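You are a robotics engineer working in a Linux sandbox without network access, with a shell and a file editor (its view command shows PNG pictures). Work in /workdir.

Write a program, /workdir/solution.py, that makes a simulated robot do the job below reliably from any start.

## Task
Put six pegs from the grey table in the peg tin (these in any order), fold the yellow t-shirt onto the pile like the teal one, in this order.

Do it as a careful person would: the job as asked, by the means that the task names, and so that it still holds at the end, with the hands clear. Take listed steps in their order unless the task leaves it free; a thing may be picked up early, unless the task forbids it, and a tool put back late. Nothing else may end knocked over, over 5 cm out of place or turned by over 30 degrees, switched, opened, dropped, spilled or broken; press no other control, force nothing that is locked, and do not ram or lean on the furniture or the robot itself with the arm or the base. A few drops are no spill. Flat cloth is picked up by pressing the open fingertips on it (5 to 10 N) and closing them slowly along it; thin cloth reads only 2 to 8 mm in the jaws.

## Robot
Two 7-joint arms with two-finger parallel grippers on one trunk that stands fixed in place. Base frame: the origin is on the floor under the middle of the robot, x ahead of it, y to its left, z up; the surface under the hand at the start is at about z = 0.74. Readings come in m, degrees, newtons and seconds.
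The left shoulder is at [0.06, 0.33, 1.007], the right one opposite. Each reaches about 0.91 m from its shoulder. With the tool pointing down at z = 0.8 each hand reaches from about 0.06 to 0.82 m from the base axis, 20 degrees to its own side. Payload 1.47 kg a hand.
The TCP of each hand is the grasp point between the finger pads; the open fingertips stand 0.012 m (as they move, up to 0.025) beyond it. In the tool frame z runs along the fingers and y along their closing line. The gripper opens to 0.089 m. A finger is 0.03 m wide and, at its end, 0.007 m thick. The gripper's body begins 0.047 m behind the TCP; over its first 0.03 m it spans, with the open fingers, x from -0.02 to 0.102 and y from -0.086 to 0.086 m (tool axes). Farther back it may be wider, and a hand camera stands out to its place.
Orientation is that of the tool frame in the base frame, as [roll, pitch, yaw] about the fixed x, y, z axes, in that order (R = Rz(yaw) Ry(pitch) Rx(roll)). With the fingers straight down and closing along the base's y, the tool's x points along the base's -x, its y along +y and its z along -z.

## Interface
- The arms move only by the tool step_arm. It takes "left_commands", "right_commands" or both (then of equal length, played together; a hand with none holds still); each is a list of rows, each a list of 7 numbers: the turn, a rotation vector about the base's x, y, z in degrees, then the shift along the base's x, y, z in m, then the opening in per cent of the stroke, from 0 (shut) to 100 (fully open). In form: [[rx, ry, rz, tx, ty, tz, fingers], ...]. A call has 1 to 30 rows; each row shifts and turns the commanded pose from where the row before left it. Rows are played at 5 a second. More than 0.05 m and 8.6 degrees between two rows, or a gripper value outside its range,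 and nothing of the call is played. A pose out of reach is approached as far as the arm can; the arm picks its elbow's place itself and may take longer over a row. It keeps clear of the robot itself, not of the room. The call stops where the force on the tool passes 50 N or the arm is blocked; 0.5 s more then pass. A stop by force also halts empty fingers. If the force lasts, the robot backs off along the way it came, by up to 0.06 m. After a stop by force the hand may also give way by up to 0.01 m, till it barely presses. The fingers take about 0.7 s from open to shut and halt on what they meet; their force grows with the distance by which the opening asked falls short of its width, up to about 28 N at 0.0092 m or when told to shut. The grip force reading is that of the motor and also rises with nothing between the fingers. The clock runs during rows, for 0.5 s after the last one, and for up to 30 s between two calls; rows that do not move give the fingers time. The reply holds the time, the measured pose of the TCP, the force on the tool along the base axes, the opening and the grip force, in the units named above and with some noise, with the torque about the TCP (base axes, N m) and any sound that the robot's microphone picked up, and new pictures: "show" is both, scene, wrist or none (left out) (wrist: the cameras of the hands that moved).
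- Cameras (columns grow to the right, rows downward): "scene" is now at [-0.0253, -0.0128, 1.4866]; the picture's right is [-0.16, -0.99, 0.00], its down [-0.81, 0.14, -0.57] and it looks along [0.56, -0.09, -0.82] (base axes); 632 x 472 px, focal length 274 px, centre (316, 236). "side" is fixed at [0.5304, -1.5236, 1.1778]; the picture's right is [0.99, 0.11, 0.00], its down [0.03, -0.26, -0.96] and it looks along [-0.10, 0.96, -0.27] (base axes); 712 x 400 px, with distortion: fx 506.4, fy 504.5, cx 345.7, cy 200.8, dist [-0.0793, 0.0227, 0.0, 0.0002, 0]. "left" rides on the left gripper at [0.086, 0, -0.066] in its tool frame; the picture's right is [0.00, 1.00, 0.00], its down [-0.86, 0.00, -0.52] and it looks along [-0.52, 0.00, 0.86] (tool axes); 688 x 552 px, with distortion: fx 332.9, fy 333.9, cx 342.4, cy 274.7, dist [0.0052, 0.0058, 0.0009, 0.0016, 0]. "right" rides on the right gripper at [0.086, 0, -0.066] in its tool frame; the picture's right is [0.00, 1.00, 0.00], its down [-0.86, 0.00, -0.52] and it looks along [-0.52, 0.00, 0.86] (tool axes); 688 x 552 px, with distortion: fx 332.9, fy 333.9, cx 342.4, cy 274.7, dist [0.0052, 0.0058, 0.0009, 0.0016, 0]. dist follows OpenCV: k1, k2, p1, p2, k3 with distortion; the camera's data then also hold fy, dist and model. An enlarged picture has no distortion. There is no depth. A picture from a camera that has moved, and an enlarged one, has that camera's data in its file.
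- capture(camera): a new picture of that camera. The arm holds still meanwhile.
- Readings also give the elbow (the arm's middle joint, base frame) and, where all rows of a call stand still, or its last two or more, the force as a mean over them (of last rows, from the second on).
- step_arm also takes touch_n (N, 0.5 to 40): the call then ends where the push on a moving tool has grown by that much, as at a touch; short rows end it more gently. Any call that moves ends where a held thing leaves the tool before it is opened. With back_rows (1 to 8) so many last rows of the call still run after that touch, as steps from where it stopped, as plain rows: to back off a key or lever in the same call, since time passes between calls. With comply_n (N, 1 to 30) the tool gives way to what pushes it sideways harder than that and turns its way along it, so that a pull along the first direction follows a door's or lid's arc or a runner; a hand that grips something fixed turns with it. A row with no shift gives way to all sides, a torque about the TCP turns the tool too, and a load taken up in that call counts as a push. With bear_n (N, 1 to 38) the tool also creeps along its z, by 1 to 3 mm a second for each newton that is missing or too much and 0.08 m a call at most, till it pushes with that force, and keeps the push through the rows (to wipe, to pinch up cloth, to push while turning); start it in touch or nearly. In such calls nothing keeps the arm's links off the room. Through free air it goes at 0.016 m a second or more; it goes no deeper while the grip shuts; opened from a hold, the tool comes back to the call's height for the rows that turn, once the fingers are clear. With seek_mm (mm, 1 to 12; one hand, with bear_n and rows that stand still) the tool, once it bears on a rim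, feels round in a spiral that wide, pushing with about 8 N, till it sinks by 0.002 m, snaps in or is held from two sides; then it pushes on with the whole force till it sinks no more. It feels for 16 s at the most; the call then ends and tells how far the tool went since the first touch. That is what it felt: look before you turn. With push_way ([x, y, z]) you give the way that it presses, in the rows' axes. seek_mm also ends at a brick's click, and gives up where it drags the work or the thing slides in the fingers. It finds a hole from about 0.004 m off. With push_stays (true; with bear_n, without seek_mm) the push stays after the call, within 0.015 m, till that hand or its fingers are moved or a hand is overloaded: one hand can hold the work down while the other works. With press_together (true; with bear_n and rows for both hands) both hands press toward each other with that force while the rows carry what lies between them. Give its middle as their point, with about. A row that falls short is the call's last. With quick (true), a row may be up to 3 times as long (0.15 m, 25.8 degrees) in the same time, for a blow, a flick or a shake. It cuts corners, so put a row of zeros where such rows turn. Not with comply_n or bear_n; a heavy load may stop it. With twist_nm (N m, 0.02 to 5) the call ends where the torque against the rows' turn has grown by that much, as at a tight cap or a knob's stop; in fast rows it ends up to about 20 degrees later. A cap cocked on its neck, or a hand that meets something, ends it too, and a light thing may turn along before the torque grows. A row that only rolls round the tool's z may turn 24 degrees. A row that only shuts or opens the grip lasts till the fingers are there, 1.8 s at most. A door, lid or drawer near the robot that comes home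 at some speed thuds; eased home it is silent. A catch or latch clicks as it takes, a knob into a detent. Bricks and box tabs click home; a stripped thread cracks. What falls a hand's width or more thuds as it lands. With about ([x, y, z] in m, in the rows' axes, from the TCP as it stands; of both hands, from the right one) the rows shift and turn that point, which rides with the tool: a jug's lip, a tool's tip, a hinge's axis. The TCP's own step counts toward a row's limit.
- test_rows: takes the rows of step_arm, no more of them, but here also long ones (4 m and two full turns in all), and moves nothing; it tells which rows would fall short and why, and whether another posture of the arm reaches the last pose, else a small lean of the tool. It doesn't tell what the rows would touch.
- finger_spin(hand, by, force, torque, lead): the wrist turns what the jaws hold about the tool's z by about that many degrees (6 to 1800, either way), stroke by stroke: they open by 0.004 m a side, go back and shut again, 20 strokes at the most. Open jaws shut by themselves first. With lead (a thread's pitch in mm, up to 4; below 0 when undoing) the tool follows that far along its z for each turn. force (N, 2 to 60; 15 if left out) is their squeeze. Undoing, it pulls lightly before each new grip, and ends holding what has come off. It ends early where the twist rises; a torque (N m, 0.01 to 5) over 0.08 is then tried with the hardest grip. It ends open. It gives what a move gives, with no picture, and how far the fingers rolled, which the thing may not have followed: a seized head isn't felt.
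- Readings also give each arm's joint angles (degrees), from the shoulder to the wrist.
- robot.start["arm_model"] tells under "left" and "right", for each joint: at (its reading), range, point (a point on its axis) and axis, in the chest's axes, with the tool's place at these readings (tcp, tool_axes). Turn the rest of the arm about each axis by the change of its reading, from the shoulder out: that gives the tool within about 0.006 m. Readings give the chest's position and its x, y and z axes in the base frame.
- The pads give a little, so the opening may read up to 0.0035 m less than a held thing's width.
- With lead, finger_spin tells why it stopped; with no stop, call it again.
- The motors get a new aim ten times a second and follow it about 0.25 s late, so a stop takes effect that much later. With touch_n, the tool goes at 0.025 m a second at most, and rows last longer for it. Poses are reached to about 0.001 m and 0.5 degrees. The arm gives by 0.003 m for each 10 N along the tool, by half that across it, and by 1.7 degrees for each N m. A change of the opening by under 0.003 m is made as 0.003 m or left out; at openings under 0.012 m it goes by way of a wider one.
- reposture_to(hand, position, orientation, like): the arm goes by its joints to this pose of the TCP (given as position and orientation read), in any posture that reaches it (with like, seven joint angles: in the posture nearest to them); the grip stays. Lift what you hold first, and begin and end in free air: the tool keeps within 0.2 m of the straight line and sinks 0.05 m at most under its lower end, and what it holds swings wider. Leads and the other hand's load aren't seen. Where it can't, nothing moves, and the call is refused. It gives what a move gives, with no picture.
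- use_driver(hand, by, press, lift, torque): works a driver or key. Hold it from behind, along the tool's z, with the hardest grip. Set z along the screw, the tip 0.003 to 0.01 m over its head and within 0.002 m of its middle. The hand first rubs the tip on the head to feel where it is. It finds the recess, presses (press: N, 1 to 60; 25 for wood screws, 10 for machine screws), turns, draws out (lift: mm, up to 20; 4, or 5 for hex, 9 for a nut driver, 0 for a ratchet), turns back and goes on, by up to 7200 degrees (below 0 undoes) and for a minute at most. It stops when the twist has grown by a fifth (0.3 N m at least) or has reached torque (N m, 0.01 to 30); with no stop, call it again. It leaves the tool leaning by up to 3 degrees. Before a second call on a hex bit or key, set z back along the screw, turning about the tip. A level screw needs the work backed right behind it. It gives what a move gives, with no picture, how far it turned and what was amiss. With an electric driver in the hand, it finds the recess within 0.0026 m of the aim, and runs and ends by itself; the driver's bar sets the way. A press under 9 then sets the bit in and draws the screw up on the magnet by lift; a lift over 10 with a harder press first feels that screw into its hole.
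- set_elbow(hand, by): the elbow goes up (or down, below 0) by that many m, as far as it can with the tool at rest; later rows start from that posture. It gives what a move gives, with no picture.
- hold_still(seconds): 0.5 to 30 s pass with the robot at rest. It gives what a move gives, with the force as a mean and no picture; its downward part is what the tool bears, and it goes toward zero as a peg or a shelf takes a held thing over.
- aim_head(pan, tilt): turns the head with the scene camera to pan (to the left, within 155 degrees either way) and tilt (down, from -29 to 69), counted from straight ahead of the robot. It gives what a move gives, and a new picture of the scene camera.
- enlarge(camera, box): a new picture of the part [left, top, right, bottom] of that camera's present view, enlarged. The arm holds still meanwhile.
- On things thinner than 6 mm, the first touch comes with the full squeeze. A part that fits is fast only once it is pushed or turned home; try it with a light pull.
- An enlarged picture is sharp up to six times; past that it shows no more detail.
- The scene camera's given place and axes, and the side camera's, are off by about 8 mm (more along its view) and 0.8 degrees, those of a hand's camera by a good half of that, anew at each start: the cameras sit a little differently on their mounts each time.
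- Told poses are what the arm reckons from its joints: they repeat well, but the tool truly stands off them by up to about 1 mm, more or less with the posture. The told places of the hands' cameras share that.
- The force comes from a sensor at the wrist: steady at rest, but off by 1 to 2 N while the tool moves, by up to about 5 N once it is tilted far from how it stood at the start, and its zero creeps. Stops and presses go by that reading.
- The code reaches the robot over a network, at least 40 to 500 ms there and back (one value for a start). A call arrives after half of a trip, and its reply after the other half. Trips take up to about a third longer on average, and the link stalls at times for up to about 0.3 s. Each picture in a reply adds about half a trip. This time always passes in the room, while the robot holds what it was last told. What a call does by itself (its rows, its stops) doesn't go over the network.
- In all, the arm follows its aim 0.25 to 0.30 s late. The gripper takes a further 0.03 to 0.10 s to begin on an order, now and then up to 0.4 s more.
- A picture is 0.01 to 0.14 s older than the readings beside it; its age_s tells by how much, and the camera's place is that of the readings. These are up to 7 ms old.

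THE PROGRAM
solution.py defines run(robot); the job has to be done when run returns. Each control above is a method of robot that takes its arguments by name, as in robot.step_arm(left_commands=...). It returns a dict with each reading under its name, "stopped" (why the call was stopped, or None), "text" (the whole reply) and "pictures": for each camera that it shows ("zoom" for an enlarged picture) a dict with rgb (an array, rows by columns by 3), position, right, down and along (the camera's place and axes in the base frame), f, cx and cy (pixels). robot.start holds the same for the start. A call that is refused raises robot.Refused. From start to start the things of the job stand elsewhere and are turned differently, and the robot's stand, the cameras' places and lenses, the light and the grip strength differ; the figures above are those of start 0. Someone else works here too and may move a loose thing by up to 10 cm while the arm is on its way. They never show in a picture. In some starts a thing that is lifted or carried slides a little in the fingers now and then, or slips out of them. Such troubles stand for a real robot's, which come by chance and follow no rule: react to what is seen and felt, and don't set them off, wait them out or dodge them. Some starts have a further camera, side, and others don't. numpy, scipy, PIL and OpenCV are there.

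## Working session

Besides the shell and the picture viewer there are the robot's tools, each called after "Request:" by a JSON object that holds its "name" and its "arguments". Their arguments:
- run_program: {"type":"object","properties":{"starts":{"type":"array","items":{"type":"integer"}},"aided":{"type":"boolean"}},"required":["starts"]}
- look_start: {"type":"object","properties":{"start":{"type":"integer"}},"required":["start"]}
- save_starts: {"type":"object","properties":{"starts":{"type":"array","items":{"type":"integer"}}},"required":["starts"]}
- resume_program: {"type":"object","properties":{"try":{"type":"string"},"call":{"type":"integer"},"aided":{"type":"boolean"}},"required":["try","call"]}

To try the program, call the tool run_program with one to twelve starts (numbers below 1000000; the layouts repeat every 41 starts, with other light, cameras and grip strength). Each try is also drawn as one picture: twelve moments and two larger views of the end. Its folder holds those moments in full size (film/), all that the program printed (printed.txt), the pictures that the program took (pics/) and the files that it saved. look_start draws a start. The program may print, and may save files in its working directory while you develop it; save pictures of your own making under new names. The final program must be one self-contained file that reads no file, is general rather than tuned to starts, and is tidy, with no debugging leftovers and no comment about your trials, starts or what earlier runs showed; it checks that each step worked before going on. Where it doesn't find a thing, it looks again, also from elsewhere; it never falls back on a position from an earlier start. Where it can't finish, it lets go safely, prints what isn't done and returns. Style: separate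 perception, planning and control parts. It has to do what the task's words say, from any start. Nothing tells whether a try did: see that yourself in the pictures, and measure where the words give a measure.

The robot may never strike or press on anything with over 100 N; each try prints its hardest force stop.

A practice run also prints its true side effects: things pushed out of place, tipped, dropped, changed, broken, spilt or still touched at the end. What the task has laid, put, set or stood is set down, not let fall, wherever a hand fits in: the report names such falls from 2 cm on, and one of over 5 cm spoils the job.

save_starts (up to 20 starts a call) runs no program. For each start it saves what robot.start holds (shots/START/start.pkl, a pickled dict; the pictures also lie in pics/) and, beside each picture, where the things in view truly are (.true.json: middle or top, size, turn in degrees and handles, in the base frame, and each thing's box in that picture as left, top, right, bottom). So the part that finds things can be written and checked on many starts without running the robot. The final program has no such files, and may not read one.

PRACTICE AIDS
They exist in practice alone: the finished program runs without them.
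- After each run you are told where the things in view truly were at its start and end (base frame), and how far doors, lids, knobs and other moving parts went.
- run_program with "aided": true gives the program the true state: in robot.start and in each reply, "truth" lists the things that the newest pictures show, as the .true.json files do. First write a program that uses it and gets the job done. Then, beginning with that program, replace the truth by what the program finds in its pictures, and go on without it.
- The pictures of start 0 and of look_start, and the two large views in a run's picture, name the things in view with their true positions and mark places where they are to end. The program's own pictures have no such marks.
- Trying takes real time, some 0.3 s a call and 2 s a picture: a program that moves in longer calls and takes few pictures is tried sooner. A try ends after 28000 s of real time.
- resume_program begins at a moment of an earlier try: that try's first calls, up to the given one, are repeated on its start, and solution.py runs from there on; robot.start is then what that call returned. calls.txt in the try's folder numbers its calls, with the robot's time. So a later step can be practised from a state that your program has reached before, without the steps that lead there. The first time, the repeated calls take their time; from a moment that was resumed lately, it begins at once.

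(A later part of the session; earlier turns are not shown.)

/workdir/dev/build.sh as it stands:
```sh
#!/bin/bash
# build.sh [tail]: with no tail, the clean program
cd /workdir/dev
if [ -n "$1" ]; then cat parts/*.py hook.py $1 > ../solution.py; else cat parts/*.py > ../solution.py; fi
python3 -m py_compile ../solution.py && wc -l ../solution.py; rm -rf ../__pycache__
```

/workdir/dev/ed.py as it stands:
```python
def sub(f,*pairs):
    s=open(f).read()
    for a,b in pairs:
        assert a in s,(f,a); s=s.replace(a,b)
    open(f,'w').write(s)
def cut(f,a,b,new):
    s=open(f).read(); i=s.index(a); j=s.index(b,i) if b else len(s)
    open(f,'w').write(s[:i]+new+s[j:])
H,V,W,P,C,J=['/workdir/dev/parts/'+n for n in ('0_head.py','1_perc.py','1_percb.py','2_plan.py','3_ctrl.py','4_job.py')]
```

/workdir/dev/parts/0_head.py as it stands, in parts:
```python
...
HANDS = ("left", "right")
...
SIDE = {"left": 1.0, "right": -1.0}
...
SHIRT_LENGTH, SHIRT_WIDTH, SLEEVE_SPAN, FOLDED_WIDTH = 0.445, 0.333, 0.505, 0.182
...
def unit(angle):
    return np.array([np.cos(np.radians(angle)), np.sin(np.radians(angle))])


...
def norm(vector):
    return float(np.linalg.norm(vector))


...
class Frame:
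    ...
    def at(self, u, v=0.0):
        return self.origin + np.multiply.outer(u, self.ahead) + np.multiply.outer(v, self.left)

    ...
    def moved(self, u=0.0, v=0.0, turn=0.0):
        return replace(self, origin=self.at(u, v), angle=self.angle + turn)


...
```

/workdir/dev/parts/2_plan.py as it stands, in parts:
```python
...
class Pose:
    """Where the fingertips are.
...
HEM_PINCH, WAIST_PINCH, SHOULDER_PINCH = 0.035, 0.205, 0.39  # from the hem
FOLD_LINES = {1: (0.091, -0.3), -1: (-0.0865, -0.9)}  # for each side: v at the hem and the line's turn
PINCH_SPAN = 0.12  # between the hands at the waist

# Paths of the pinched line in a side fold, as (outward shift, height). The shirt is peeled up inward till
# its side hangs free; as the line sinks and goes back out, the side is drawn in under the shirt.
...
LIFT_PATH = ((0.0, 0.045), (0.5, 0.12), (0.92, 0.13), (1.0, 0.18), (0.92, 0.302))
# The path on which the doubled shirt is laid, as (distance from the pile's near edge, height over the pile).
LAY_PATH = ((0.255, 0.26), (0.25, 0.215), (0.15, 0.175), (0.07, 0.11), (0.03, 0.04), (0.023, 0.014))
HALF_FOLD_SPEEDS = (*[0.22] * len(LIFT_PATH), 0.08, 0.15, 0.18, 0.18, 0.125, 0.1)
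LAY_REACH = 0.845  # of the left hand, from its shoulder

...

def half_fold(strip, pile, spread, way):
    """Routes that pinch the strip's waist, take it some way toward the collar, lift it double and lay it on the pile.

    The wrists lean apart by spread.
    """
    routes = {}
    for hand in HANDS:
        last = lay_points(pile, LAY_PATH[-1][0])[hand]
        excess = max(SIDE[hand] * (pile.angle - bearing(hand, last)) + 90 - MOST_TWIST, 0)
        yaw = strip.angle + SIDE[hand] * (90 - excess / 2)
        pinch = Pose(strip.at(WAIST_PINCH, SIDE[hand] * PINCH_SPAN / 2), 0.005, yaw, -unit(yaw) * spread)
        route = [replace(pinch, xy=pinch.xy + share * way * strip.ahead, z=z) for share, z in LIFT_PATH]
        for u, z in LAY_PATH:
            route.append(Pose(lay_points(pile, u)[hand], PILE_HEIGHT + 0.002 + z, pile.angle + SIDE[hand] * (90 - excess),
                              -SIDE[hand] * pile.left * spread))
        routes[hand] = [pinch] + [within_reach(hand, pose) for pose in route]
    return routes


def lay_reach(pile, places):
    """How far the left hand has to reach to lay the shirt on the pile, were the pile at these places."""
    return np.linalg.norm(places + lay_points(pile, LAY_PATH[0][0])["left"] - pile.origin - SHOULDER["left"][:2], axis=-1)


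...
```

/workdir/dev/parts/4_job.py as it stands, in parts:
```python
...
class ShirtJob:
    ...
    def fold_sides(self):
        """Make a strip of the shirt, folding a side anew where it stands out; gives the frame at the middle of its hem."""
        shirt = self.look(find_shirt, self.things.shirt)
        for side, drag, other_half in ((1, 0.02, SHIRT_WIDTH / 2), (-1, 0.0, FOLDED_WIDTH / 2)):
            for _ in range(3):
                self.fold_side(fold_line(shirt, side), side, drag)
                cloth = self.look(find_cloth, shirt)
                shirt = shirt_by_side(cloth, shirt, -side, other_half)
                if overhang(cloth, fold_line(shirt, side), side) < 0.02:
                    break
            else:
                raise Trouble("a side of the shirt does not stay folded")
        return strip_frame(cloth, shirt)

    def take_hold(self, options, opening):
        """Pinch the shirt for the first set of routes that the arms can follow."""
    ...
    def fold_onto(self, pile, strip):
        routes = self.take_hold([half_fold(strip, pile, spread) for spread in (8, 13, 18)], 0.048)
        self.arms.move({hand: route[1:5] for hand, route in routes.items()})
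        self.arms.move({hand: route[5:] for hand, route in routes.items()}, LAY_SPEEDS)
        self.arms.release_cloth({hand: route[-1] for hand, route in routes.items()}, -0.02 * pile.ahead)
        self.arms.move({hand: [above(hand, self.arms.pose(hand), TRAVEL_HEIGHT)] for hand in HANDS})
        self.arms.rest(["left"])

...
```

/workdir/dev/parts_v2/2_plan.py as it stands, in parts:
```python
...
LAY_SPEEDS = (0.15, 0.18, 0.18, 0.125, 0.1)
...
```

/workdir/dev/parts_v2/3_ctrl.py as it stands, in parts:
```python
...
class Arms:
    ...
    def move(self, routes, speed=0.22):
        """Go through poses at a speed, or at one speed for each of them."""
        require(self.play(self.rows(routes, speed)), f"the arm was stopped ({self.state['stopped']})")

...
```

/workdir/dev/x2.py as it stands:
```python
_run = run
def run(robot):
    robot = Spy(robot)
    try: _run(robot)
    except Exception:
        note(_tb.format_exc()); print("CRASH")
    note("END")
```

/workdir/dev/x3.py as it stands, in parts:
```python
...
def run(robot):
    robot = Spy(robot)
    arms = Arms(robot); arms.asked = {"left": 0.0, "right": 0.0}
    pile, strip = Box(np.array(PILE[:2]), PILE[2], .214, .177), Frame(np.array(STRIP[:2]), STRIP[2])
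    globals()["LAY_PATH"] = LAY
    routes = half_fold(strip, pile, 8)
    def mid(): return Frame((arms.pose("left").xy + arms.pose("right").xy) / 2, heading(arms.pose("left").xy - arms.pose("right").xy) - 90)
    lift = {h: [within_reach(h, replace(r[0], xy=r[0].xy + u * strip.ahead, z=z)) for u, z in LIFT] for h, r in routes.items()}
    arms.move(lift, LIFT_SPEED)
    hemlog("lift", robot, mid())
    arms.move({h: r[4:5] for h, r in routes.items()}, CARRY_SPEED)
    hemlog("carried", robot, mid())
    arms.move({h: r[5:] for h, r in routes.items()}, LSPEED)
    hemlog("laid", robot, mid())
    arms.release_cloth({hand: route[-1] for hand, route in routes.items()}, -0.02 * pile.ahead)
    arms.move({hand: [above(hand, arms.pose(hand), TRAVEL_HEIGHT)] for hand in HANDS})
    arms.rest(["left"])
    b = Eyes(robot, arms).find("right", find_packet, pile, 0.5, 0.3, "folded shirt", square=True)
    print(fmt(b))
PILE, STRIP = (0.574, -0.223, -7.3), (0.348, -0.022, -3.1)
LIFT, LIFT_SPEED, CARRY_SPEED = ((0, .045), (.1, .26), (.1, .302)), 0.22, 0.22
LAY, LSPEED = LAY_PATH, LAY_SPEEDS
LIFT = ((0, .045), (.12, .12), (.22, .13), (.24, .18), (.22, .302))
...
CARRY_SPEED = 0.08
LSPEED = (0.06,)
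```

```bash
cd /workdir/dev; cat > e10.py <<'EOF'
from ed import *
sub(P,('''HALF_FOLD_SPEEDS = (*[0.22] * len(LIFT_PATH), 0.08, 0.15, 0.18, 0.18, 0.125, 0.1)
''',''),
('''def half_fold(strip, pile, spread, way):
    """Routes that pinch the strip's waist, take it some way toward the collar, lift it double and lay it on the pile.

    The wrists lean apart by spread.
    """
''','''def half_fold(strip, pile, way, spread):
    """Routes that pinch the strip's waist, take it some way toward the collar, lift it double and lay it on the pile.

    The wrists lean apart by spread.
    """
'''),
('''def lay_reach(pile, places):''','''def half_folds(strip, pile):
    """Ways of doubling the strip onto the pile, from the one that goes as far toward the collar as the hands do with ease."""
    def lean(way):
        return max(norm(route[len(LIFT_PATH)].lean) for route in half_fold(strip, pile, way, 8).values())

    longest = next((way for way in np.arange(0.24, 0.1, -0.02) if lean(way) < 43), 0.1)
    return [half_fold(strip, pile, way, spread) for way in (longest, longest - 0.06) for spread in (8, 13, 18)]


def lay_reach(pile, places):'''))
sub(J,('''        routes = self.take_hold([half_fold(strip, pile, spread) for spread in (8, 13, 18)], 0.048)
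        self.arms.move({hand: route[1:5] for hand, route in routes.items()})
        self.arms.move({hand: route[5:] for hand, route in routes.items()}, LAY_SPEEDS)
''','''        routes, lifted = self.take_hold(half_folds(strip, pile), 0.048), len(LIFT_PATH) + 1
        for part, speed in ((slice(1, lifted), 0.22), (slice(lifted, lifted + 1), 0.08), (slice(lifted + 1, None), 0.15)):
            self.arms.move({hand: route[part] for hand, route in routes.items()}, speed)
'''))
EOF
python3 e10.py
python3 - <<'EOF'
s=open('/workdir/dev/x3b.py').read()
s=s.replace("half_fold(strip, pile, 8)","half_fold(strip, pile, 0.24, 8)").replace("r[4:5]","r[6:7]").replace("r[5:]","r[7:]").replace("LAY, LSPEED = LAY_PATH, LAY_SPEEDS","LAY, LSPEED = LAY_PATH, 0.15")
s=s.replace("LIFT, LIFT_SPEED, CARRY_SPEED = ((0, .045), (.1, .26), (.1, .302)), 0.22, 0.22","LIFT, LIFT_SPEED, CARRY_SPEED = ((0, .045), (.12, .12), (.22, .13), (.24, .18), (.22, .302)), 0.22, 0.08")
open('/workdir/dev/x3b.py','w').write(s)
EOF
cp x3b.py x3.py; cat >> x3.py <<'EOF'
LAY = ((0.255, 0.26), (0.25, 0.215), (0.22, 0.188), (0.14, 0.172), (0.08, 0.13), (0.04, 0.072), (0.023, 0.014))
EOF
./build.sh x3.py
```

```text
1458 ../solution.py
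```

Request:
{"name": "resume_program", "arguments": {"try": "015_start222", "call": 232, "aided": true}}

```text
start 222: the program ran to its end; ended at 465 s after 13 calls; force stops 0; side effects: tee pile was pushed out of place; picture: runs/021_start222/film.png
truly, at the start (base frame, m): peg middle [0.414, -0.478, 0.748], turned 164.0 degrees; peg tin top [0.726, 0.335, 0.744], turned 120.0 degrees; peg middle [0.462, 0.277, 0.748], turned -38.0 degrees; peg middle [0.405, -0.64, 0.748], turned 66.0 degrees; peg middle [0.469, -0.251, 0.748], turned 15.0 degrees; peg middle [0.46, 0.449, 0.748], turned -131.0 degrees; peg middle [0.663, 0.477, 0.748], turned -17.0 degrees; yellow t-shirt middle [0.576, -0.055, 0.742], its own corners (two of the hem, then the upper outer ends) [[0.344, 0.112, 0.742], [0.345, -0.221, 0.742], [0.691, -0.307, 0.743], [0.691, 0.198, 0.743]], the middle of its top edge [0.779, -0.055, 0.742], 100% lying open; peg tin middle [0.726, 0.335, 0.765], turned 120.0 degrees; folded teal t-shirt middle [0.643, -0.473, 0.771], turned -95.0 degrees
truly, at the end (base frame, m): peg middle [0.725, 0.391, 0.752], turned 1.0 degrees; peg tin top [0.726, 0.335, 0.744], turned 120.0 degrees; peg middle [0.728, 0.28, 0.752], turned -179.0 degrees; peg middle [0.727, 0.346, 0.752], turned 2.0 degrees; peg middle [0.726, 0.361, 0.752], turned 2.0 degrees; peg middle [0.73, 0.299, 0.752], turned -179.0 degrees; peg middle [0.73, 0.316, 0.752], turned -179.0 degrees; yellow t-shirt middle [0.551, -0.217, 0.795], its own corners (two of the hem, then the upper outer ends) [[0.652, -0.185, 0.79], [0.62, -0.293, 0.787], [0.614, -0.174, 0.801], [0.577, -0.256, 0.787]], the middle of its top edge [0.676, -0.211, 0.783], 28% lying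 open; folded teal t-shirt middle [0.577, -0.236, 0.771], turned -98.0 degrees; folded blue t-shirt middle [0.586, -0.241, 0.75], turned -98.0 degrees
lift [[2,40,102],[-4,-42,106],[43,17,101]] carried [[2,34,114],[-16,-51,116],[39,14,113]] laid [[163,48,51],[146,-63,47],[190,25,43]] B(0.573,-0.229 a-7.9 0.234x0.187)
```

```bash
cd /workdir/dev; cat > e11.py <<'EOF'
from ed import *
sub(P,('''LAY_PATH = ((0.255, 0.26), (0.25, 0.215), (0.15, 0.175), (0.07, 0.11), (0.03, 0.04), (0.023, 0.014))''',
'''LAY_PATH = ((0.255, 0.26), (0.25, 0.215), (0.22, 0.188), (0.14, 0.17), (0.08, 0.125), (0.04, 0.065), (0.023, 0.014))'''),
('''PINCH_SPAN = 0.12  # between the hands at the waist
''','''PINCH_SPAN = 0.12  # between the hands at the waist
WAIST_SKEW = 2.0  # of the line between them, against the collar's drift to the left as it is laid
'''),
('''        pinch = Pose(strip.at(WAIST_PINCH, SIDE[hand] * PINCH_SPAN / 2), 0.005, yaw, -unit(yaw) * spread)
''','''        pinch = Pose(waist.at(0, SIDE[hand] * PINCH_SPAN / 2), 0.005, yaw, -unit(yaw) * spread)
'''),
('''    routes = {}
    for hand in HANDS:
        last = lay_points''','''    routes, waist = {}, strip.moved(WAIST_PINCH, turn=WAIST_SKEW)
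    for hand in HANDS:
        last = lay_points'''),
('yaw = strip.angle + SIDE[hand] * (90 - excess / 2)','yaw = waist.angle + SIDE[hand] * (90 - excess / 2)'))
sub(J,('''((1, 0.02, SHIRT_WIDTH / 2), (-1, 0.0, FOLDED_WIDTH / 2))''','''((1, 0.02, SHIRT_WIDTH / 2), (-1, 0.0, FOLDED_WIDTH / 2))'''))
EOF
python3 e11.py; python3 mock2.py 37 4 2>&1 | tail -8 | cut -c1-200; ./build.sh x2.py
```

```text
pegs 6 109.89999999999992
37 ok 325.59999999999997
pegs 6 121.29999999999987
4 ok 227.69999999999996
1434 ../solution.py
```

Request:
{"name": "run_program", "arguments": {"starts": [263,266,272,258,250,259,283,262,268,252,254,267], "aided": true}}

```text
start 263: the program ran to its end; ended at 464 s after 268 calls; force stops 0; side effects: none; picture: runs/022_start263/film.png
truly, at the start (base frame, m): peg middle [0.414, -0.478, 0.748], turned 164.0 degrees; peg tin top [0.726, 0.335, 0.744], turned 120.0 degrees; peg middle [0.462, 0.277, 0.748], turned -38.0 degrees; peg middle [0.405, -0.64, 0.748], turned 66.0 degrees; peg middle [0.469, -0.251, 0.748], turned 15.0 degrees; peg middle [0.46, 0.449, 0.748], turned -131.0 degrees; peg middle [0.663, 0.477, 0.748], turned -17.0 degrees; yellow t-shirt middle [0.576, -0.055, 0.742], its own corners (two of the hem, then the upper outer ends) [[0.344, 0.112, 0.742], [0.345, -0.221, 0.742], [0.691, -0.307, 0.743], [0.691, 0.198, 0.743]], the middle of its top edge [0.779, -0.055, 0.742], 100% lying open
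truly, at the end (base frame, m): peg middle [0.725, 0.368, 0.752], turned 1.0 degrees; peg tin top [0.726, 0.335, 0.744], turned 120.0 degrees; peg middle [0.73, 0.288, 0.752], turned -180.0 degrees; peg middle [0.73, 0.335, 0.752], turned 0.0 degrees; peg middle [0.727, 0.353, 0.752], turned 1.0 degrees; peg middle [0.731, 0.315, 0.752], turned -179.0 degrees; peg middle [0.73, 0.344, 0.765], turned -179.0 degrees; yellow t-shirt middle [0.625, -0.468, 0.794], its own corners (two of the hem, then the upper outer ends) [[0.711, -0.435, 0.785], [0.692, -0.509, 0.788], [0.699, -0.438, 0.794], [0.666, -0.507, 0.791]], the middle of its top edge [0.748, -0.459, 0.783], 29% lying open; fudge box middle [0.485, -0.76, 0.75], turned -8.0 degrees; folded teal t-shirt middle [0.642, -0.469, 0.771], turned -95.0 degrees
truly, parts that move: blue mailer left inner wall turns from 90 (shut) to 0 (open) degrees: 0 at the start, 0 to 0 on the way, 0 at the end; blue mailer left lid wing turns from 90 (shut) to 0 (open) degrees: 0 at the start, 0 to 0 on the way, 0 at the end

start 266: the program ran to its end; ended at 298 s after 189 calls; force stops 0; side effects: none; picture: runs/022_start266/film.png
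truly, at the start (base frame, m): peg middle [0.526, -0.191, 0.748], turned 18.0 degrees; peg tin top [0.754, 0.421, 0.744], turned -96.0 degrees; peg middle [0.56, 0.506, 0.748], turned 150.0 degrees; peg middle [0.614, -0.529, 0.748], turned 104.0 degrees; peg middle [0.546, -0.453, 0.748], turned -116.0 degrees; peg middle [0.745, 0.56, 0.748], turned -168.0 degrees; peg middle [0.604, 0.422, 0.748], turned -5.0 degrees; yellow t-shirt middle [0.676, 0.045, 0.742], its own corners (two of the hem, then the upper outer ends) [[0.444, 0.212, 0.742], [0.445, -0.121, 0.742], [0.791, -0.207, 0.743], [0.791, 0.298, 0.743]], the middle of its top edge [0.879, 0.045, 0.742], 100% lying open
truly, at the end (base frame, m): peg middle [0.749, 0.45, 0.752], turned 7.0 degrees; peg tin top [0.754, 0.421, 0.744], turned -96.0 degrees; peg middle [0.76, 0.388, 0.752], turned -173.0 degrees; peg middle [0.758, 0.403, 0.752], turned -173.0 degrees; peg middle [0.752, 0.435, 0.752], turned 7.0 degrees; peg middle [0.759, 0.419, 0.752], turned -173.0 degrees; peg middle [0.755, 0.427, 0.765], turned -173.0 degrees; yellow t-shirt middle [0.68, 0.035, 0.745], its own corners (two of the hem, then the upper outer ends) [[0.446, 0.086, 0.742], [0.453, -0.1, 0.742], [0.802, -0.18, 0.742], [0.79, 0.023, 0.741]], the middle of its top edge [0.878, 0.071, 0.742], 77% lying open; fudge box middle [0.585, -0.66, 0.75], turned -8.0 degrees
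truly, parts that move: blue mailer left inner wall turns from 90 (shut) to 0 (open) degrees: 0 at the start, 0 to 0 on the way, 0 at the end; blue mailer left wall top turns from 90 (shut) to 0 (open) degrees: 0 at the start, 0 to 0 on the way, 0 at the end; blue mailer left outer wall turns from 90 (shut) to 0 (open) degrees: -0 at the start, -0 to -0 on the way, -0 at the end; blue mailer left front ear turns from 90 (shut) to 0 (open) degrees: -0 at the start, -0 to -0 on the way, -0 at the end; blue mailer left back ear turns from 90 (shut) to 0 (open) degrees: 0 at the start, 0 to 0 on the way, 0 at the end
Not done: fold the shirt onto the pile; the arms cannot make the fold.

start 272: the program ran to its end; ended at 574 s after 305 calls; force stops 0; side effects: none; picture: runs/022_start272/film.png
truly, at the start (base frame, m): peg middle [0.59, 0.156, 0.748], turned 149.0 degrees; peg tin top [0.767, 0.39, 0.744], turned -68.0 degrees; peg middle [0.559, 0.346, 0.748], turned -15.0 degrees; peg middle [0.491, 0.426, 0.748], turned -5.0 degrees; peg middle [0.487, -0.577, 0.748], turned -25.0 degrees; peg middle [0.513, -0.435, 0.748], turned 78.0 degrees; peg middle [0.491, -0.666, 0.748], turned 9.0 degrees; yellow t-shirt middle [0.676, -0.055, 0.742], its own corners (two of the hem, then the upper outer ends) [[0.444, 0.112, 0.742], [0.445, -0.221, 0.742], [0.791, -0.307, 0.743], [0.791, 0.198, 0.743]], the middle of its top edge [0.879, -0.055, 0.742], 100% lying open
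truly, at the end (base frame, m): peg middle [0.752, 0.434, 0.752], turned 14.0 degrees; peg tin top [0.767, 0.39, 0.744], turned -68.0 degrees; peg middle [0.77, 0.35, 0.752], turned 7.0 degrees; peg middle [0.77, 0.394, 0.752], turned -169.0 degrees; peg middle [0.762, 0.408, 0.752], turned -169.0 degrees; peg middle [0.767, 0.376, 0.752], turned 10.0 degrees; peg middle [0.767, 0.385, 0.765], turned 11.0 degrees; yellow t-shirt middle [0.734, -0.45, 0.794], its own corners (two of the hem, then the upper outer ends) [[0.8, -0.416, 0.786], [0.82, -0.51, 0.786], [0.791, -0.413, 0.798], [0.793, -0.44, 0.784]], the middle of its top edge [0.858, -0.448, 0.783], 30% lying open
truly, parts that move: blue mailer left inner wall turns from 90 (shut) to 0 (open) degrees: 0 at the start, 0 to 0 on the way, 0 at the end; blue mailer left wall top turns from 90 (shut) to 0 (open) degrees: 0 at the start, 0 to 0 on the way, 0 at the end; blue mailer left outer wall turns from 90 (shut) to 0 (open) degrees: -0 at the start, -0 to -0 on the way, -0 at the end; blue mailer left front ear turns from 90 (shut) to 0 (open) degrees: -0 at the start, -0 to -0 on the way, -0 at the end; blue mailer left back ear turns from 90 (shut) to 0 (open) degrees: 0 at the start, 0 to 0 on the way, 0 at the end; blue mailer left lid wing turns from 90 (shut) to 0 (open) degrees: 0 at the start, 0 to 0 on the way, 0 at the end

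start 258: the program ran to its end; ended at 644 s after 333 calls; force stops 0; side effects: none; picture: runs/022_start258/film.png
truly, at the start (base frame, m): peg middle [0.579, 0.355, 0.748], turned -133.0 degrees; peg tin top [0.737, 0.338, 0.744], turned -13.0 degrees; peg middle [0.445, 0.264, 0.748], turned 103.0 degrees; peg middle [0.562, -0.468, 0.748], turned -13.0 degrees; peg middle [0.514, -0.579, 0.748], turned -104.0 degrees; peg middle [0.567, -0.371, 0.748], turned -38.0 degrees; peg middle [0.589, 0.141, 0.748], turned 90.0 degrees; yellow t-shirt middle [0.676, -0.105, 0.742], its own corners (two of the hem, then the upper outer ends) [[0.445, 0.062, 0.742], [0.445, -0.271, 0.742], [0.791, -0.357, 0.743], [0.791, 0.148, 0.743]], the middle of its top edge [0.879, -0.105, 0.742], 100% lying open; peg tin middle [0.737, 0.338, 0.765], turned -13.0 degrees
truly, at the end (base frame, m): peg middle [0.738, 0.392, 0.752], turned -179.0 degrees; peg tin top [0.737, 0.338, 0.744], turned -13.0 degrees; peg middle [0.742, 0.295, 0.752], turned -180.0 degrees; peg middle [0.739, 0.35, 0.752], turned -179.0 degrees; peg middle [0.736, 0.371, 0.752], turned 1.0 degrees; peg middle [0.738, 0.314, 0.752], turned 3.0 degrees; peg middle [0.738, 0.332, 0.752], turned 1.0 degrees; yellow t-shirt middle [0.798, -0.514, 0.795], its own corners (two of the hem, then the upper outer ends) [[0.851, -0.457, 0.788], [0.89, -0.52, 0.785], [0.84, -0.454, 0.803], [0.864, -0.498, 0.787]], the middle of its top edge [0.913, -0.474, 0.783], 30% lying open
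truly, parts that move: blue mailer left inner wall turns from 90 (shut) to 0 (open) degrees: 0 at the start, 0 to 0 on the way, 0 at the end; blue mailer left wall top turns from 90 (shut) to 0 (open) degrees: 0 at the start, 0 to 0 on the way, 0 at the end; blue mailer left outer wall turns from 90 (shut) to 0 (open) degrees: -0 at the start, -0 to -0 on the way, -0 at the end; blue mailer left front ear turns from 90 (shut) to 0 (open) degrees: -0 at the start, -0 to -0 on the way, -0 at the end; blue mailer left lid wing turns from 90 (shut) to 0 (open) degrees: 0 at the start, 0 to 0 on the way, 0 at the end; blue mailer left back ear turns from 90 (shut) to 0 (open) degrees: 0 at the start, 0 to 0 on the way, 0 at the end

start 250: the program ran to its end; ended at 602 s after 279 calls; force stops 0; side effects: none; picture: runs/022_start250/film.png
truly, at the start (base frame, m): peg middle [0.613, 0.357, 0.748], turned -30.0 degrees; peg tin top [0.833, 0.281, 0.744], turned 88.0 degrees; peg middle [0.416, -0.475, 0.748], turned -89.0 degrees; peg middle [0.386, -0.356, 0.748], turned 114.0 degrees; peg middle [0.495, 0.326, 0.748], turned -47.0 degrees; peg middle [0.717, 0.284, 0.748], turned -97.0 degrees; peg middle [0.541, -0.636, 0.748], turned -77.0 degrees; yellow t-shirt middle [0.526, -0.055, 0.742], its own corners (two of the hem, then the upper outer ends) [[0.294, 0.112, 0.742], [0.295, -0.221, 0.742], [0.641, -0.307, 0.743], [0.641, 0.198, 0.743]], the middle of its top edge [0.729, -0.055, 0.742], 100% lying open; peg tin middle [0.833, 0.281, 0.765], turned 88.0 degrees; folded teal t-shirt middle [0.624, -0.449, 0.771], turned -100.0 degrees
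truly, at the end (base frame, m): peg middle [0.853, 0.308, 0.752], turned 174.0 degrees; peg tin top [0.833, 0.281, 0.744], turned 88.0 degrees; peg middle [0.831, 0.234, 0.752], turned -3.0 degrees; peg middle [0.834, 0.272, 0.752], turned -4.0 degrees; peg middle [0.834, 0.292, 0.752], turned 175.0 degrees; peg middle [0.834, 0.255, 0.752], turned -4.0 degrees; peg middle [0.833, 0.282, 0.764], turned -4.0 degrees; yellow t-shirt middle [0.602, -0.446, 0.797], its own corners (two of the hem, then the upper outer ends) [[0.69, -0.431, 0.787], [0.655, -0.489, 0.788], [0.678, -0.424, 0.801], [0.633, -0.485, 0.79]], the middle of its top edge [0.729, -0.463, 0.783], 29% lying open; fudge box middle [0.435, -0.76, 0.75], turned -8.0 degrees; folded teal t-shirt middle [0.617, -0.449, 0.771], turned -101.0 degrees; folded blue t-shirt middle [0.623, -0.456, 0.75], turned -102.0 degrees
truly, parts that move: blue mailer left inner wall turns from 90 (shut) to 0 (open) degrees: 0 at the start, 0 to 0 on the way, 0 at the end; blue mailer left wall top turns from 90 (shut) to 0 (open) degrees: 0 at the start, 0 to 0 on the way, 0 at the end; blue mailer left back ear turns from 90 (shut) to 0 (open) degrees: 0 at the start, 0 to 0 on the way, 0 at the end; blue mailer left outer wall turns from 90 (shut) to 0 (open) degrees: -0 at the start, -0 to -0 on the way, -0 at the end; blue mailer left lid wing turns from 90 (shut) to 0 (open) degrees: 0 at the start, 0 to 0 on the way, 0 at the end

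start 259: the program ran to its end; ended at 553 s after 308 calls; force stops 0; side effects: none; picture: runs/022_start259/film.png
truly, at the start (base frame, m): peg middle [0.354, 0.312, 0.748], turned 107.0 degrees; peg tin top [0.53, 0.37, 0.744], turned -90.0 degrees; peg middle [0.378, 0.439, 0.748], turned -122.0 degrees; peg middle [0.429, -0.446, 0.748], turned -163.0 degrees; peg middle [0.703, 0.43, 0.748], turned -75.0 degrees; peg middle [0.323, -0.416, 0.748], turned 54.0 degrees; peg middle [0.443, -0.368, 0.748], turned 32.0 degrees; yellow t-shirt middle [0.526, -0.005, 0.742], its own corners (two of the hem, then the upper outer ends) [[0.294, 0.162, 0.742], [0.295, -0.171, 0.742], [0.641, -0.257, 0.743], [0.641, 0.248, 0.743]], the middle of its top edge [0.729, -0.005, 0.742], 100% lying open; peg tin middle [0.53, 0.37, 0.765], turned -90.0 degrees; folded teal t-shirt middle [0.69, -0.379, 0.771], turned -97.0 degrees; folded blue t-shirt middle [0.7, -0.383, 0.75], turned -99.0 degrees
truly, at the end (base frame, m): peg middle [0.531, 0.399, 0.752], turned -175.0 degrees; peg tin top [0.53, 0.37, 0.744], turned -90.0 degrees; peg middle [0.531, 0.32, 0.752], turned -179.0 degrees; peg middle [0.532, 0.366, 0.752], turned 5.0 degrees; peg middle [0.53, 0.383, 0.752], turned 5.0 degrees; peg middle [0.532, 0.349, 0.752], turned -175.0 degrees; peg middle [0.529, 0.367, 0.767], turned 5.0 degrees; yellow t-shirt middle [0.672, -0.371, 0.794], its own corners (two of the hem, then the upper outer ends) [[0.771, -0.31, 0.795], [0.737, -0.416, 0.79], [0.74, -0.33, 0.796], [0.714, -0.418, 0.792]], the middle of its top edge [0.795, -0.362, 0.783], 29% lying open; fudge box middle [0.435, -0.71, 0.75], turned -8.0 degrees; peg tin middle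 [0.53, 0.37, 0.765], turned -90.0 degrees; blue mailer left inner wall middle [0.43, -0.843, 0.741], turned to 0.0 degrees (shut 90.0, open 0.0)
truly, parts that move: blue mailer left inner wall turns from 90 (shut) to 0 (open) degrees: 0 at the start, 0 to 0 on the way, 0 at the end; blue mailer left lid wing turns from 90 (shut) to 0 (open) degrees: 0 at the start, 0 to 0 on the way, 0 at the end

start 283: the program ran to its end; ended at 514 s after 263 calls; force stops 0; side effects: none; picture: runs/022_start283/film.png
truly, at the start (base frame, m): peg middle [0.772, 0.375, 0.748], turned 86.0 degrees; peg middle [0.652, 0.273, 0.748], turned -7.0 degrees; peg middle [0.414, -0.31, 0.748], turned 69.0 degrees; peg middle [0.594, 0.363, 0.748], turned 161.0 degrees; peg middle [0.51, -0.338, 0.748], turned 83.0 degrees; peg middle [0.487, -0.459, 0.748], turned 90.0 degrees; yellow t-shirt middle [0.626, -0.005, 0.742], its own corners (two of the hem, then the upper outer ends) [[0.395, 0.162, 0.742], [0.395, -0.171, 0.742], [0.741, -0.257, 0.743], [0.741, 0.247, 0.743]], the middle of its top edge [0.829, -0.005, 0.742], 100% lying open
truly, at the end (base frame, m): peg middle [0.918, 0.383, 0.752], turned -12.0 degrees; peg tin top [0.935, 0.37, 0.744], turned -103.0 degrees; peg middle [0.903, 0.307, 0.752], turned 167.0 degrees; peg middle [0.908, 0.335, 0.752], turned -13.0 degrees; peg middle [0.921, 0.399, 0.752], turned 166.0 degrees; peg middle [0.918, 0.364, 0.752], turned 163.0 degrees; peg middle [0.92, 0.374, 0.764], turned 166.0 degrees; yellow t-shirt middle [0.678, -0.42, 0.794], its own corners (two of the hem, then the upper outer ends) [[0.776, -0.407, 0.789], [0.737, -0.478, 0.789], [0.756, -0.428, 0.788], [0.713, -0.468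, 0.791]], the middle of its top edge [0.796, -0.448, 0.783], 30% lying open; fudge box middle [0.535, -0.71, 0.75], turned -8.0 degrees
truly, parts that move: blue mailer left inner wall turns from 90 (shut) to 0 (open) degrees: 0 at the start, 0 to 0 on the way, 0 at the end; blue mailer left wall top turns from 90 (shut) to 0 (open) degrees: 0 at the start, 0 to 0 on the way, 0 at the end; blue mailer left lid wing turns from 90 (shut) to 0 (open) degrees: 0 at the start, 0 to 0 on the way, 0 at the end; blue mailer left outer wall turns from 90 (shut) to 0 (open) degrees: -0 at the start, -0 to -0 on the way, -0 at the end; blue mailer left back ear turns from 90 (shut) to 0 (open) degrees: 0 at the start, 0 to 0 on the way, 0 at the end

start 262: the program ran to its end; ended at 568 s after 290 calls; force stops 0; side effects: none; picture: runs/022_start262/film.png
truly, at the start (base frame, m): peg middle [0.356, 0.435, 0.748], turned -7.0 degrees; peg tin top [0.854, 0.449, 0.744], turned -100.0 degrees; peg middle [0.428, 0.256, 0.748], turned -121.0 degrees; peg middle [0.39, -0.263, 0.748], turned -74.0 degrees; peg middle [0.477, 0.508, 0.748], turned 177.0 degrees; peg middle [0.338, -0.478, 0.748], turned 32.0 degrees; peg middle [0.545, -0.583, 0.748], turned -4.0 degrees; yellow t-shirt middle [0.535, 0.018, 0.742], its own corners (two of the hem, then the upper outer ends) [[0.302, 0.183, 0.742], [0.305, -0.15, 0.742], [0.652, -0.233, 0.743], [0.648, 0.271, 0.743]], the middle of its top edge [0.738, 0.02, 0.742], 100% lying open; folded teal t-shirt middle [0.589, -0.397, 0.771], turned -102.0 degrees; folded blue t-shirt middle [0.599, -0.399, 0.75], turned -104.0 degrees
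truly, at the end (base frame, m): peg middle [0.85, 0.508, 0.752], turned -177.0 degrees; peg tin top [0.854, 0.449, 0.744], turned -100.0 degrees; peg middle [0.85, 0.389, 0.752], turned 176.0 degrees; peg middle [0.854, 0.462, 0.752], turned 5.0 degrees; peg middle [0.852, 0.482, 0.752], turned 4.0 degrees; peg middle [0.856, 0.411, 0.752], turned -5.0 degrees; peg middle [0.858, 0.44, 0.752], turned 3.0 degrees; yellow t-shirt middle [0.573, -0.394, 0.794], its own corners (two of the hem, then the upper outer ends) [[0.675, -0.353, 0.786], [0.642, -0.456, 0.785], [0.638, -0.376, 0.795], [0.612, -0.439, 0.79]], the middle of its top edge [0.69, -0.43, 0.783], 30% lying open; fudge box middle [0.435, -0.71, 0.75], turned -8.0 degrees; folded teal t-shirt middle [0.586, -0.395, 0.771], turned -104.0 degrees; blue mailer left inner wall middle [0.43, -0.843, 0.741], turned to 0.0 degrees (shut 90.0, open 0.0); folded blue t-shirt middle [0.593, -0.401, 0.75], turned -105.0 degrees
truly, parts that move: blue mailer left inner wall turns from 90 (shut) to 0 (open) degrees: 0 at the start, 0 to 0 on the way, 0 at the end; blue mailer left wall top turns from 90 (shut) to 0 (open) degrees: 0 at the start, 0 to 0 on the way, 0 at the end; blue mailer left outer wall turns from 90 (shut) to 0 (open) degrees: -0 at the start, -0 to -0 on the way, -0 at the end; blue mailer left front ear turns from 90 (shut) to 0 (open) degrees: -0 at the start, -0 to -0 on the way, -0 at the end; blue mailer left back ear turns from 90 (shut) to 0 (open) degrees: 0 at the start, 0 to 0 on the way, 0 at the end; blue mailer left lid wing turns from 90 (shut) to 0 (open) degrees: 0 at the start, 0 to 0 on the way, 0 at the end

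start 268: the program ran to its end; ended at 465 s after 245 calls; force stops 0; side effects: none; picture: runs/022_start268/film.png
truly, at the start (base frame, m): peg middle [0.474, -0.295, 0.748], turned -95.0 degrees; peg tin top [0.765, 0.52, 0.744], turned -8.0 degrees; peg middle [0.531, 0.602, 0.748], turned -127.0 degrees; peg middle [0.606, 0.422, 0.748], turned -141.0 degrees; peg middle [0.491, 0.369, 0.748], turned -151.0 degrees; peg middle [0.486, -0.493, 0.748], turned -118.0 degrees; peg middle [0.563, -0.169, 0.748], turned -37.0 degrees; yellow t-shirt middle [0.676, 0.095, 0.742], its own corners (two of the hem, then the upper outer ends) [[0.444, 0.262, 0.742], [0.445, -0.071, 0.742], [0.791, -0.157, 0.743], [0.791, 0.348, 0.743]], the middle of its top edge [0.879, 0.095, 0.742], 100% lying open; folded teal t-shirt middle [0.766, -0.336, 0.771], turned -81.0 degrees; folded blue t-shirt middle [0.777, -0.324, 0.75], turned -83.0 degrees
truly, at the end (base frame, m): peg middle [0.754, 0.566, 0.752], turned -168.0 degrees; peg tin top [0.765, 0.52, 0.744], turned -8.0 degrees; peg middle [0.762, 0.492, 0.752], turned 178.0 degrees; peg middle [0.765, 0.525, 0.752], turned -175.0 degrees; peg middle [0.761, 0.542, 0.752], turned 10.0 degrees; peg middle [0.771, 0.509, 0.752], turned 3.0 degrees; peg middle [0.768, 0.527, 0.767], turned -164.0 degrees; yellow t-shirt middle [0.748, -0.336, 0.794], its own corners (two of the hem, then the upper outer ends) [[0.825, -0.288, 0.79], [0.838, -0.352, 0.788], [0.805, -0.295, 0.802], [0.803, -0.354, 0.79]], the middle of its top edge [0.866, -0.312, 0.783], 29% lying open; fudge box middle [0.585, -0.61, 0.75], turned -8.0 degrees
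truly, parts that move: blue mailer left inner wall turns from 90 (shut) to 0 (open) degrees: 0 at the start, 0 to 0 on the way, 0 at the end; blue mailer left wall top turns from 90 (shut) to 0 (open) degrees: 0 at the start, 0 to 0 on the way, 0 at the end; blue mailer left front ear turns from 90 (shut) to 0 (open) degrees: -0 at the start, -0 to -0 on the way, -0 at the end; blue mailer left outer wall turns from 90 (shut) to 0 (open) degrees: -0 at the start, -0 to -0 on the way, -0 at the end; blue mailer left back ear turns from 90 (shut) to 0 (open) degrees: 0 at the start, 0 to 0 on the way, 0 at the end; blue mailer left lid wing turns from 90 (shut) to 0 (open) degrees: 0 at the start, 0 to 0 on the way, 0 at the end

start 252: the program ran to its end; ended at 548 s after 308 calls; force stops 0; side effects: none; picture: runs/022_start252/film.png
truly, at the start (base frame, m): peg middle [0.527, -0.485, 0.748], turned 89.0 degrees; peg tin top [0.63, 0.47, 0.744], turned -90.0 degrees; peg middle [0.839, 0.331, 0.748], turned -147.0 degrees; peg middle [0.46, -0.504, 0.748], turned 48.0 degrees; peg middle [0.464, 0.397, 0.748], turned 23.0 degrees; peg middle [0.461, 0.588, 0.748], turned -137.0 degrees; peg middle [0.73, -0.468, 0.748], turned 159.0 degrees; yellow t-shirt middle [0.631, 0.114, 0.742], its own corners (two of the hem, then the upper outer ends) [[0.403, 0.285, 0.742], [0.396, -0.048, 0.742], [0.741, -0.14, 0.743], [0.751, 0.364, 0.743]], the middle of its top edge [0.834, 0.11, 0.742], 100% lying open; peg tin middle [0.63, 0.47, 0.765], turned -90.0 degrees; folded teal t-shirt middle [0.723, -0.29, 0.771], turned -95.0 degrees; folded blue t-shirt middle [0.733, -0.292, 0.75], turned -97.0 degrees
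truly, at the end (base frame, m): peg middle [0.614, 0.529, 0.752], turned 13.0 degrees; peg tin top [0.63, 0.47, 0.744], turned -90.0 degrees; peg middle [0.646, 0.411, 0.752], turned -168.0 degrees; peg middle [0.639, 0.464, 0.752], turned -166.0 degrees; peg middle [0.628, 0.494, 0.752], turned -164.0 degrees; peg middle [0.638, 0.446, 0.752], turned 11.0 degrees; peg middle [0.642, 0.481, 0.752], turned -166.0 degrees; yellow t-shirt middle [0.704, -0.296, 0.794], its own corners (two of the hem, then the upper outer ends) [[0.802, -0.271, 0.795], [0.796, -0.342, 0.792], [0.771, -0.278, 0.797], [0.744, -0.34, 0.792]], the middle of its top edge [0.816, -0.312, 0.784], 28% lying open; fudge box middle [0.535, -0.61, 0.75], turned -8.0 degrees; blue mailer left inner wall middle [0.53, -0.743, 0.741], turned to 0.0 degrees (shut 90.0, open 0.0); blue mailer left front ear middle [0.445, -0.826, 0.741], turned to -0.0 degrees (shut 90.0, open 0.0); blue mailer left wall top middle [0.53, -0.778, 0.741], turned to 0.0 degrees (shut 90.0, open 0.0); peg tin middle [0.63, 0.47, 0.765], turned -90.0 degrees
truly, parts that move: blue mailer left inner wall turns from 90 (shut) to 0 (open) degrees: 0 at the start, 0 to 0 on the way, 0 at the end; blue mailer left wall top turns from 90 (shut) to 0 (open) degrees: 0 at the start, 0 to 0 on the way, 0 at the end; blue mailer left front ear turns from 90 (shut) to 0 (open) degrees: -0 at the start, -0 to -0 on the way, -0 at the end; blue mailer left lid wing turns from 90 (shut) to 0 (open) degrees: 0 at the start, 0 to 0 on the way, 0 at the end; blue mailer left back ear turns from 90 (shut) to 0 (open) degrees: 0 at the start, 0 to 0 on the way, 0 at the end; blue mailer left outer wall turns from 90 (shut) to 0 (open) degrees: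 -0 at the start, -0 to -0 on the way, -0 at the end

start 254: the program ran to its end; ended at 532 s after 308 calls; force stops 0; side effects: none; picture: runs/022_start254/film.png
truly, at the start (base frame, m): peg middle [0.515, -0.426, 0.748], turned 80.0 degrees; peg tin top [0.63, 0.27, 0.744], turned -90.0 degrees; peg middle [0.445, -0.502, 0.748], turned -127.0 degrees; peg middle [0.462, 0.37, 0.748], turned -126.0 degrees; peg middle [0.455, 0.22, 0.748], turned 143.0 degrees; peg middle [0.88, 0.201, 0.748], turned 31.0 degrees; peg middle [0.514, -0.698, 0.748], turned 87.0 degrees; yellow t-shirt middle [0.626, -0.105, 0.742], its own corners (two of the hem, then the upper outer ends) [[0.395, 0.062, 0.742], [0.395, -0.271, 0.742], [0.741, -0.357, 0.743], [0.741, 0.148, 0.743]], the middle of its top edge [0.829, -0.105, 0.742], 100% lying open; peg tin middle [0.63, 0.27, 0.765], turned -90.0 degrees
truly, at the end (base frame, m): peg middle [0.638, 0.332, 0.752], turned 174.0 degrees; peg tin top [0.63, 0.27, 0.744], turned -90.0 degrees; peg middle [0.627, 0.219, 0.752], turned 175.0 degrees; peg middle [0.632, 0.27, 0.752], turned 174.0 degrees; peg middle [0.633, 0.293, 0.752], turned 175.0 degrees; peg middle [0.628, 0.244, 0.752], turned 173.0 degrees; peg middle [0.649, 0.267, 0.767], turned -6.0 degrees; yellow t-shirt middle [0.651, -0.492, 0.795], its own corners (two of the hem, then the upper outer ends) [[0.723, -0.418, 0.786], [0.736, -0.528, 0.787], [0.705, -0.484, 0.792], [0.697, -0.492, 0.802]], the middle of its top edge [0.774, -0.491, 0.783], 30% lying open
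truly, parts that move: blue mailer left inner wall turns from 90 (shut) to 0 (open) degrees: 0 at the start, 0 to 0 on the way, 0 at the end; blue mailer left wall top turns from 90 (shut) to 0 (open) degrees: 0 at the start, 0 to 0 on the way, 0 at the end; blue mailer left outer wall turns from 90 (shut) to 0 (open) degrees: -0 at the start, -0 to -0 on the way, -0 at the end; blue mailer left front ear turns from 90 (shut) to 0 (open) degrees: -0 at the start, -0 to -0 on the way, -0 at the end; blue mailer left back ear turns from 90 (shut) to 0 (open) degrees: 0 at the start, 0 to 0 on the way, 0 at the end; blue mailer left lid wing turns from 90 (shut) to 0 (open) degrees: 0 at the start, 0 to 0 on the way, 0 at the end

start 267: the program ran to its end; ended at 375 s after 197 calls; force stops 0; side effects: none; picture: runs/022_start267/film.png
truly, at the start (base frame, m): peg middle [0.312, -0.175, 0.748], turned -88.0 degrees; peg tin top [0.724, 0.584, 0.744], turned 57.0 degrees; peg middle [0.516, 0.527, 0.748], turned 16.0 degrees; peg middle [0.329, -0.379, 0.748], turned -110.0 degrees; peg middle [0.362, -0.234, 0.748], turned -88.0 degrees; peg middle [0.411, 0.439, 0.748], turned 125.0 degrees; peg middle [0.279, 0.478, 0.748], turned 101.0 degrees; yellow t-shirt middle [0.468, 0.16, 0.742], its own corners (two of the hem, then the upper outer ends) [[0.237, 0.327, 0.742], [0.237, -0.006, 0.742], [0.583, -0.092, 0.743], [0.583, 0.412, 0.743]], the middle of its top edge [0.671, 0.16, 0.742], 100% lying open; folded teal t-shirt middle [0.522, -0.259, 0.771], turned -86.0 degrees; folded blue t-shirt middle [0.535, -0.253, 0.75], turned -89.0 degrees
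truly, at the end (base frame, m): peg middle [0.708, 0.629, 0.752], turned 21.0 degrees; peg tin top [0.724, 0.584, 0.744], turned 57.0 degrees; peg middle [0.741, 0.541, 0.752], turned 21.0 degrees; peg middle [0.727, 0.584, 0.752], turned -160.0 degrees; peg middle [0.718, 0.605, 0.752], turned 21.0 degrees; peg middle [0.732, 0.564, 0.752], turned 20.0 degrees; peg middle [0.733, 0.587, 0.767], turned 21.0 degrees; yellow t-shirt middle [0.504, -0.261, 0.794], its own corners (two of the hem, then the upper outer ends) [[0.578, -0.208, 0.79], [0.578, -0.292, 0.786], [0.583, -0.237, 0.783], [0.547, -0.297, 0.792]], the middle of its top edge [0.629, -0.249, 0.783], 30% lying open; fudge box middle [0.385, -0.56, 0.75], turned -8.0 degrees; blue mailer left inner wall middle [0.38, -0.693, 0.741], turned to 0.0 degrees (shut 90.0, open 0.0); blue mailer left wall top middle [0.38, -0.728, 0.741], turned to 0.0 degrees (shut 90.0, open 0.0); blue mailer left front ear middle [0.294, -0.776, 0.741], turned to -0.0 degrees (shut 90.0, open 0.0); blue mailer left outer wall middle [0.38, -0.764, 0.741], turned to -0.0 degrees (shut 90.0, open 0.0); blue mailer left back ear middle [0.465, -0.776, 0.741], turned to 0.0 degrees (shut 90.0, open 0.0)
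truly, parts that move: blue mailer left inner wall turns from 90 (shut) to 0 (open) degrees: 0 at the start, 0 to 0 on the way, 0 at the end; blue mailer left wall top turns from 90 (shut) to 0 (open) degrees: 0 at the start, 0 to 0 on the way, 0 at the end; blue mailer left front ear turns from 90 (shut) to 0 (open) degrees: -0 at the start, -0 to -0 on the way, -0 at the end; blue mailer left outer wall turns from 90 (shut) to 0 (open) degrees: -0 at the start, -0 to -0 on the way, -0 at the end; blue mailer left back ear turns from 90 (shut) to 0 (open) degrees: 0 at the start, 0 to 0 on the way, 0 at the end
```

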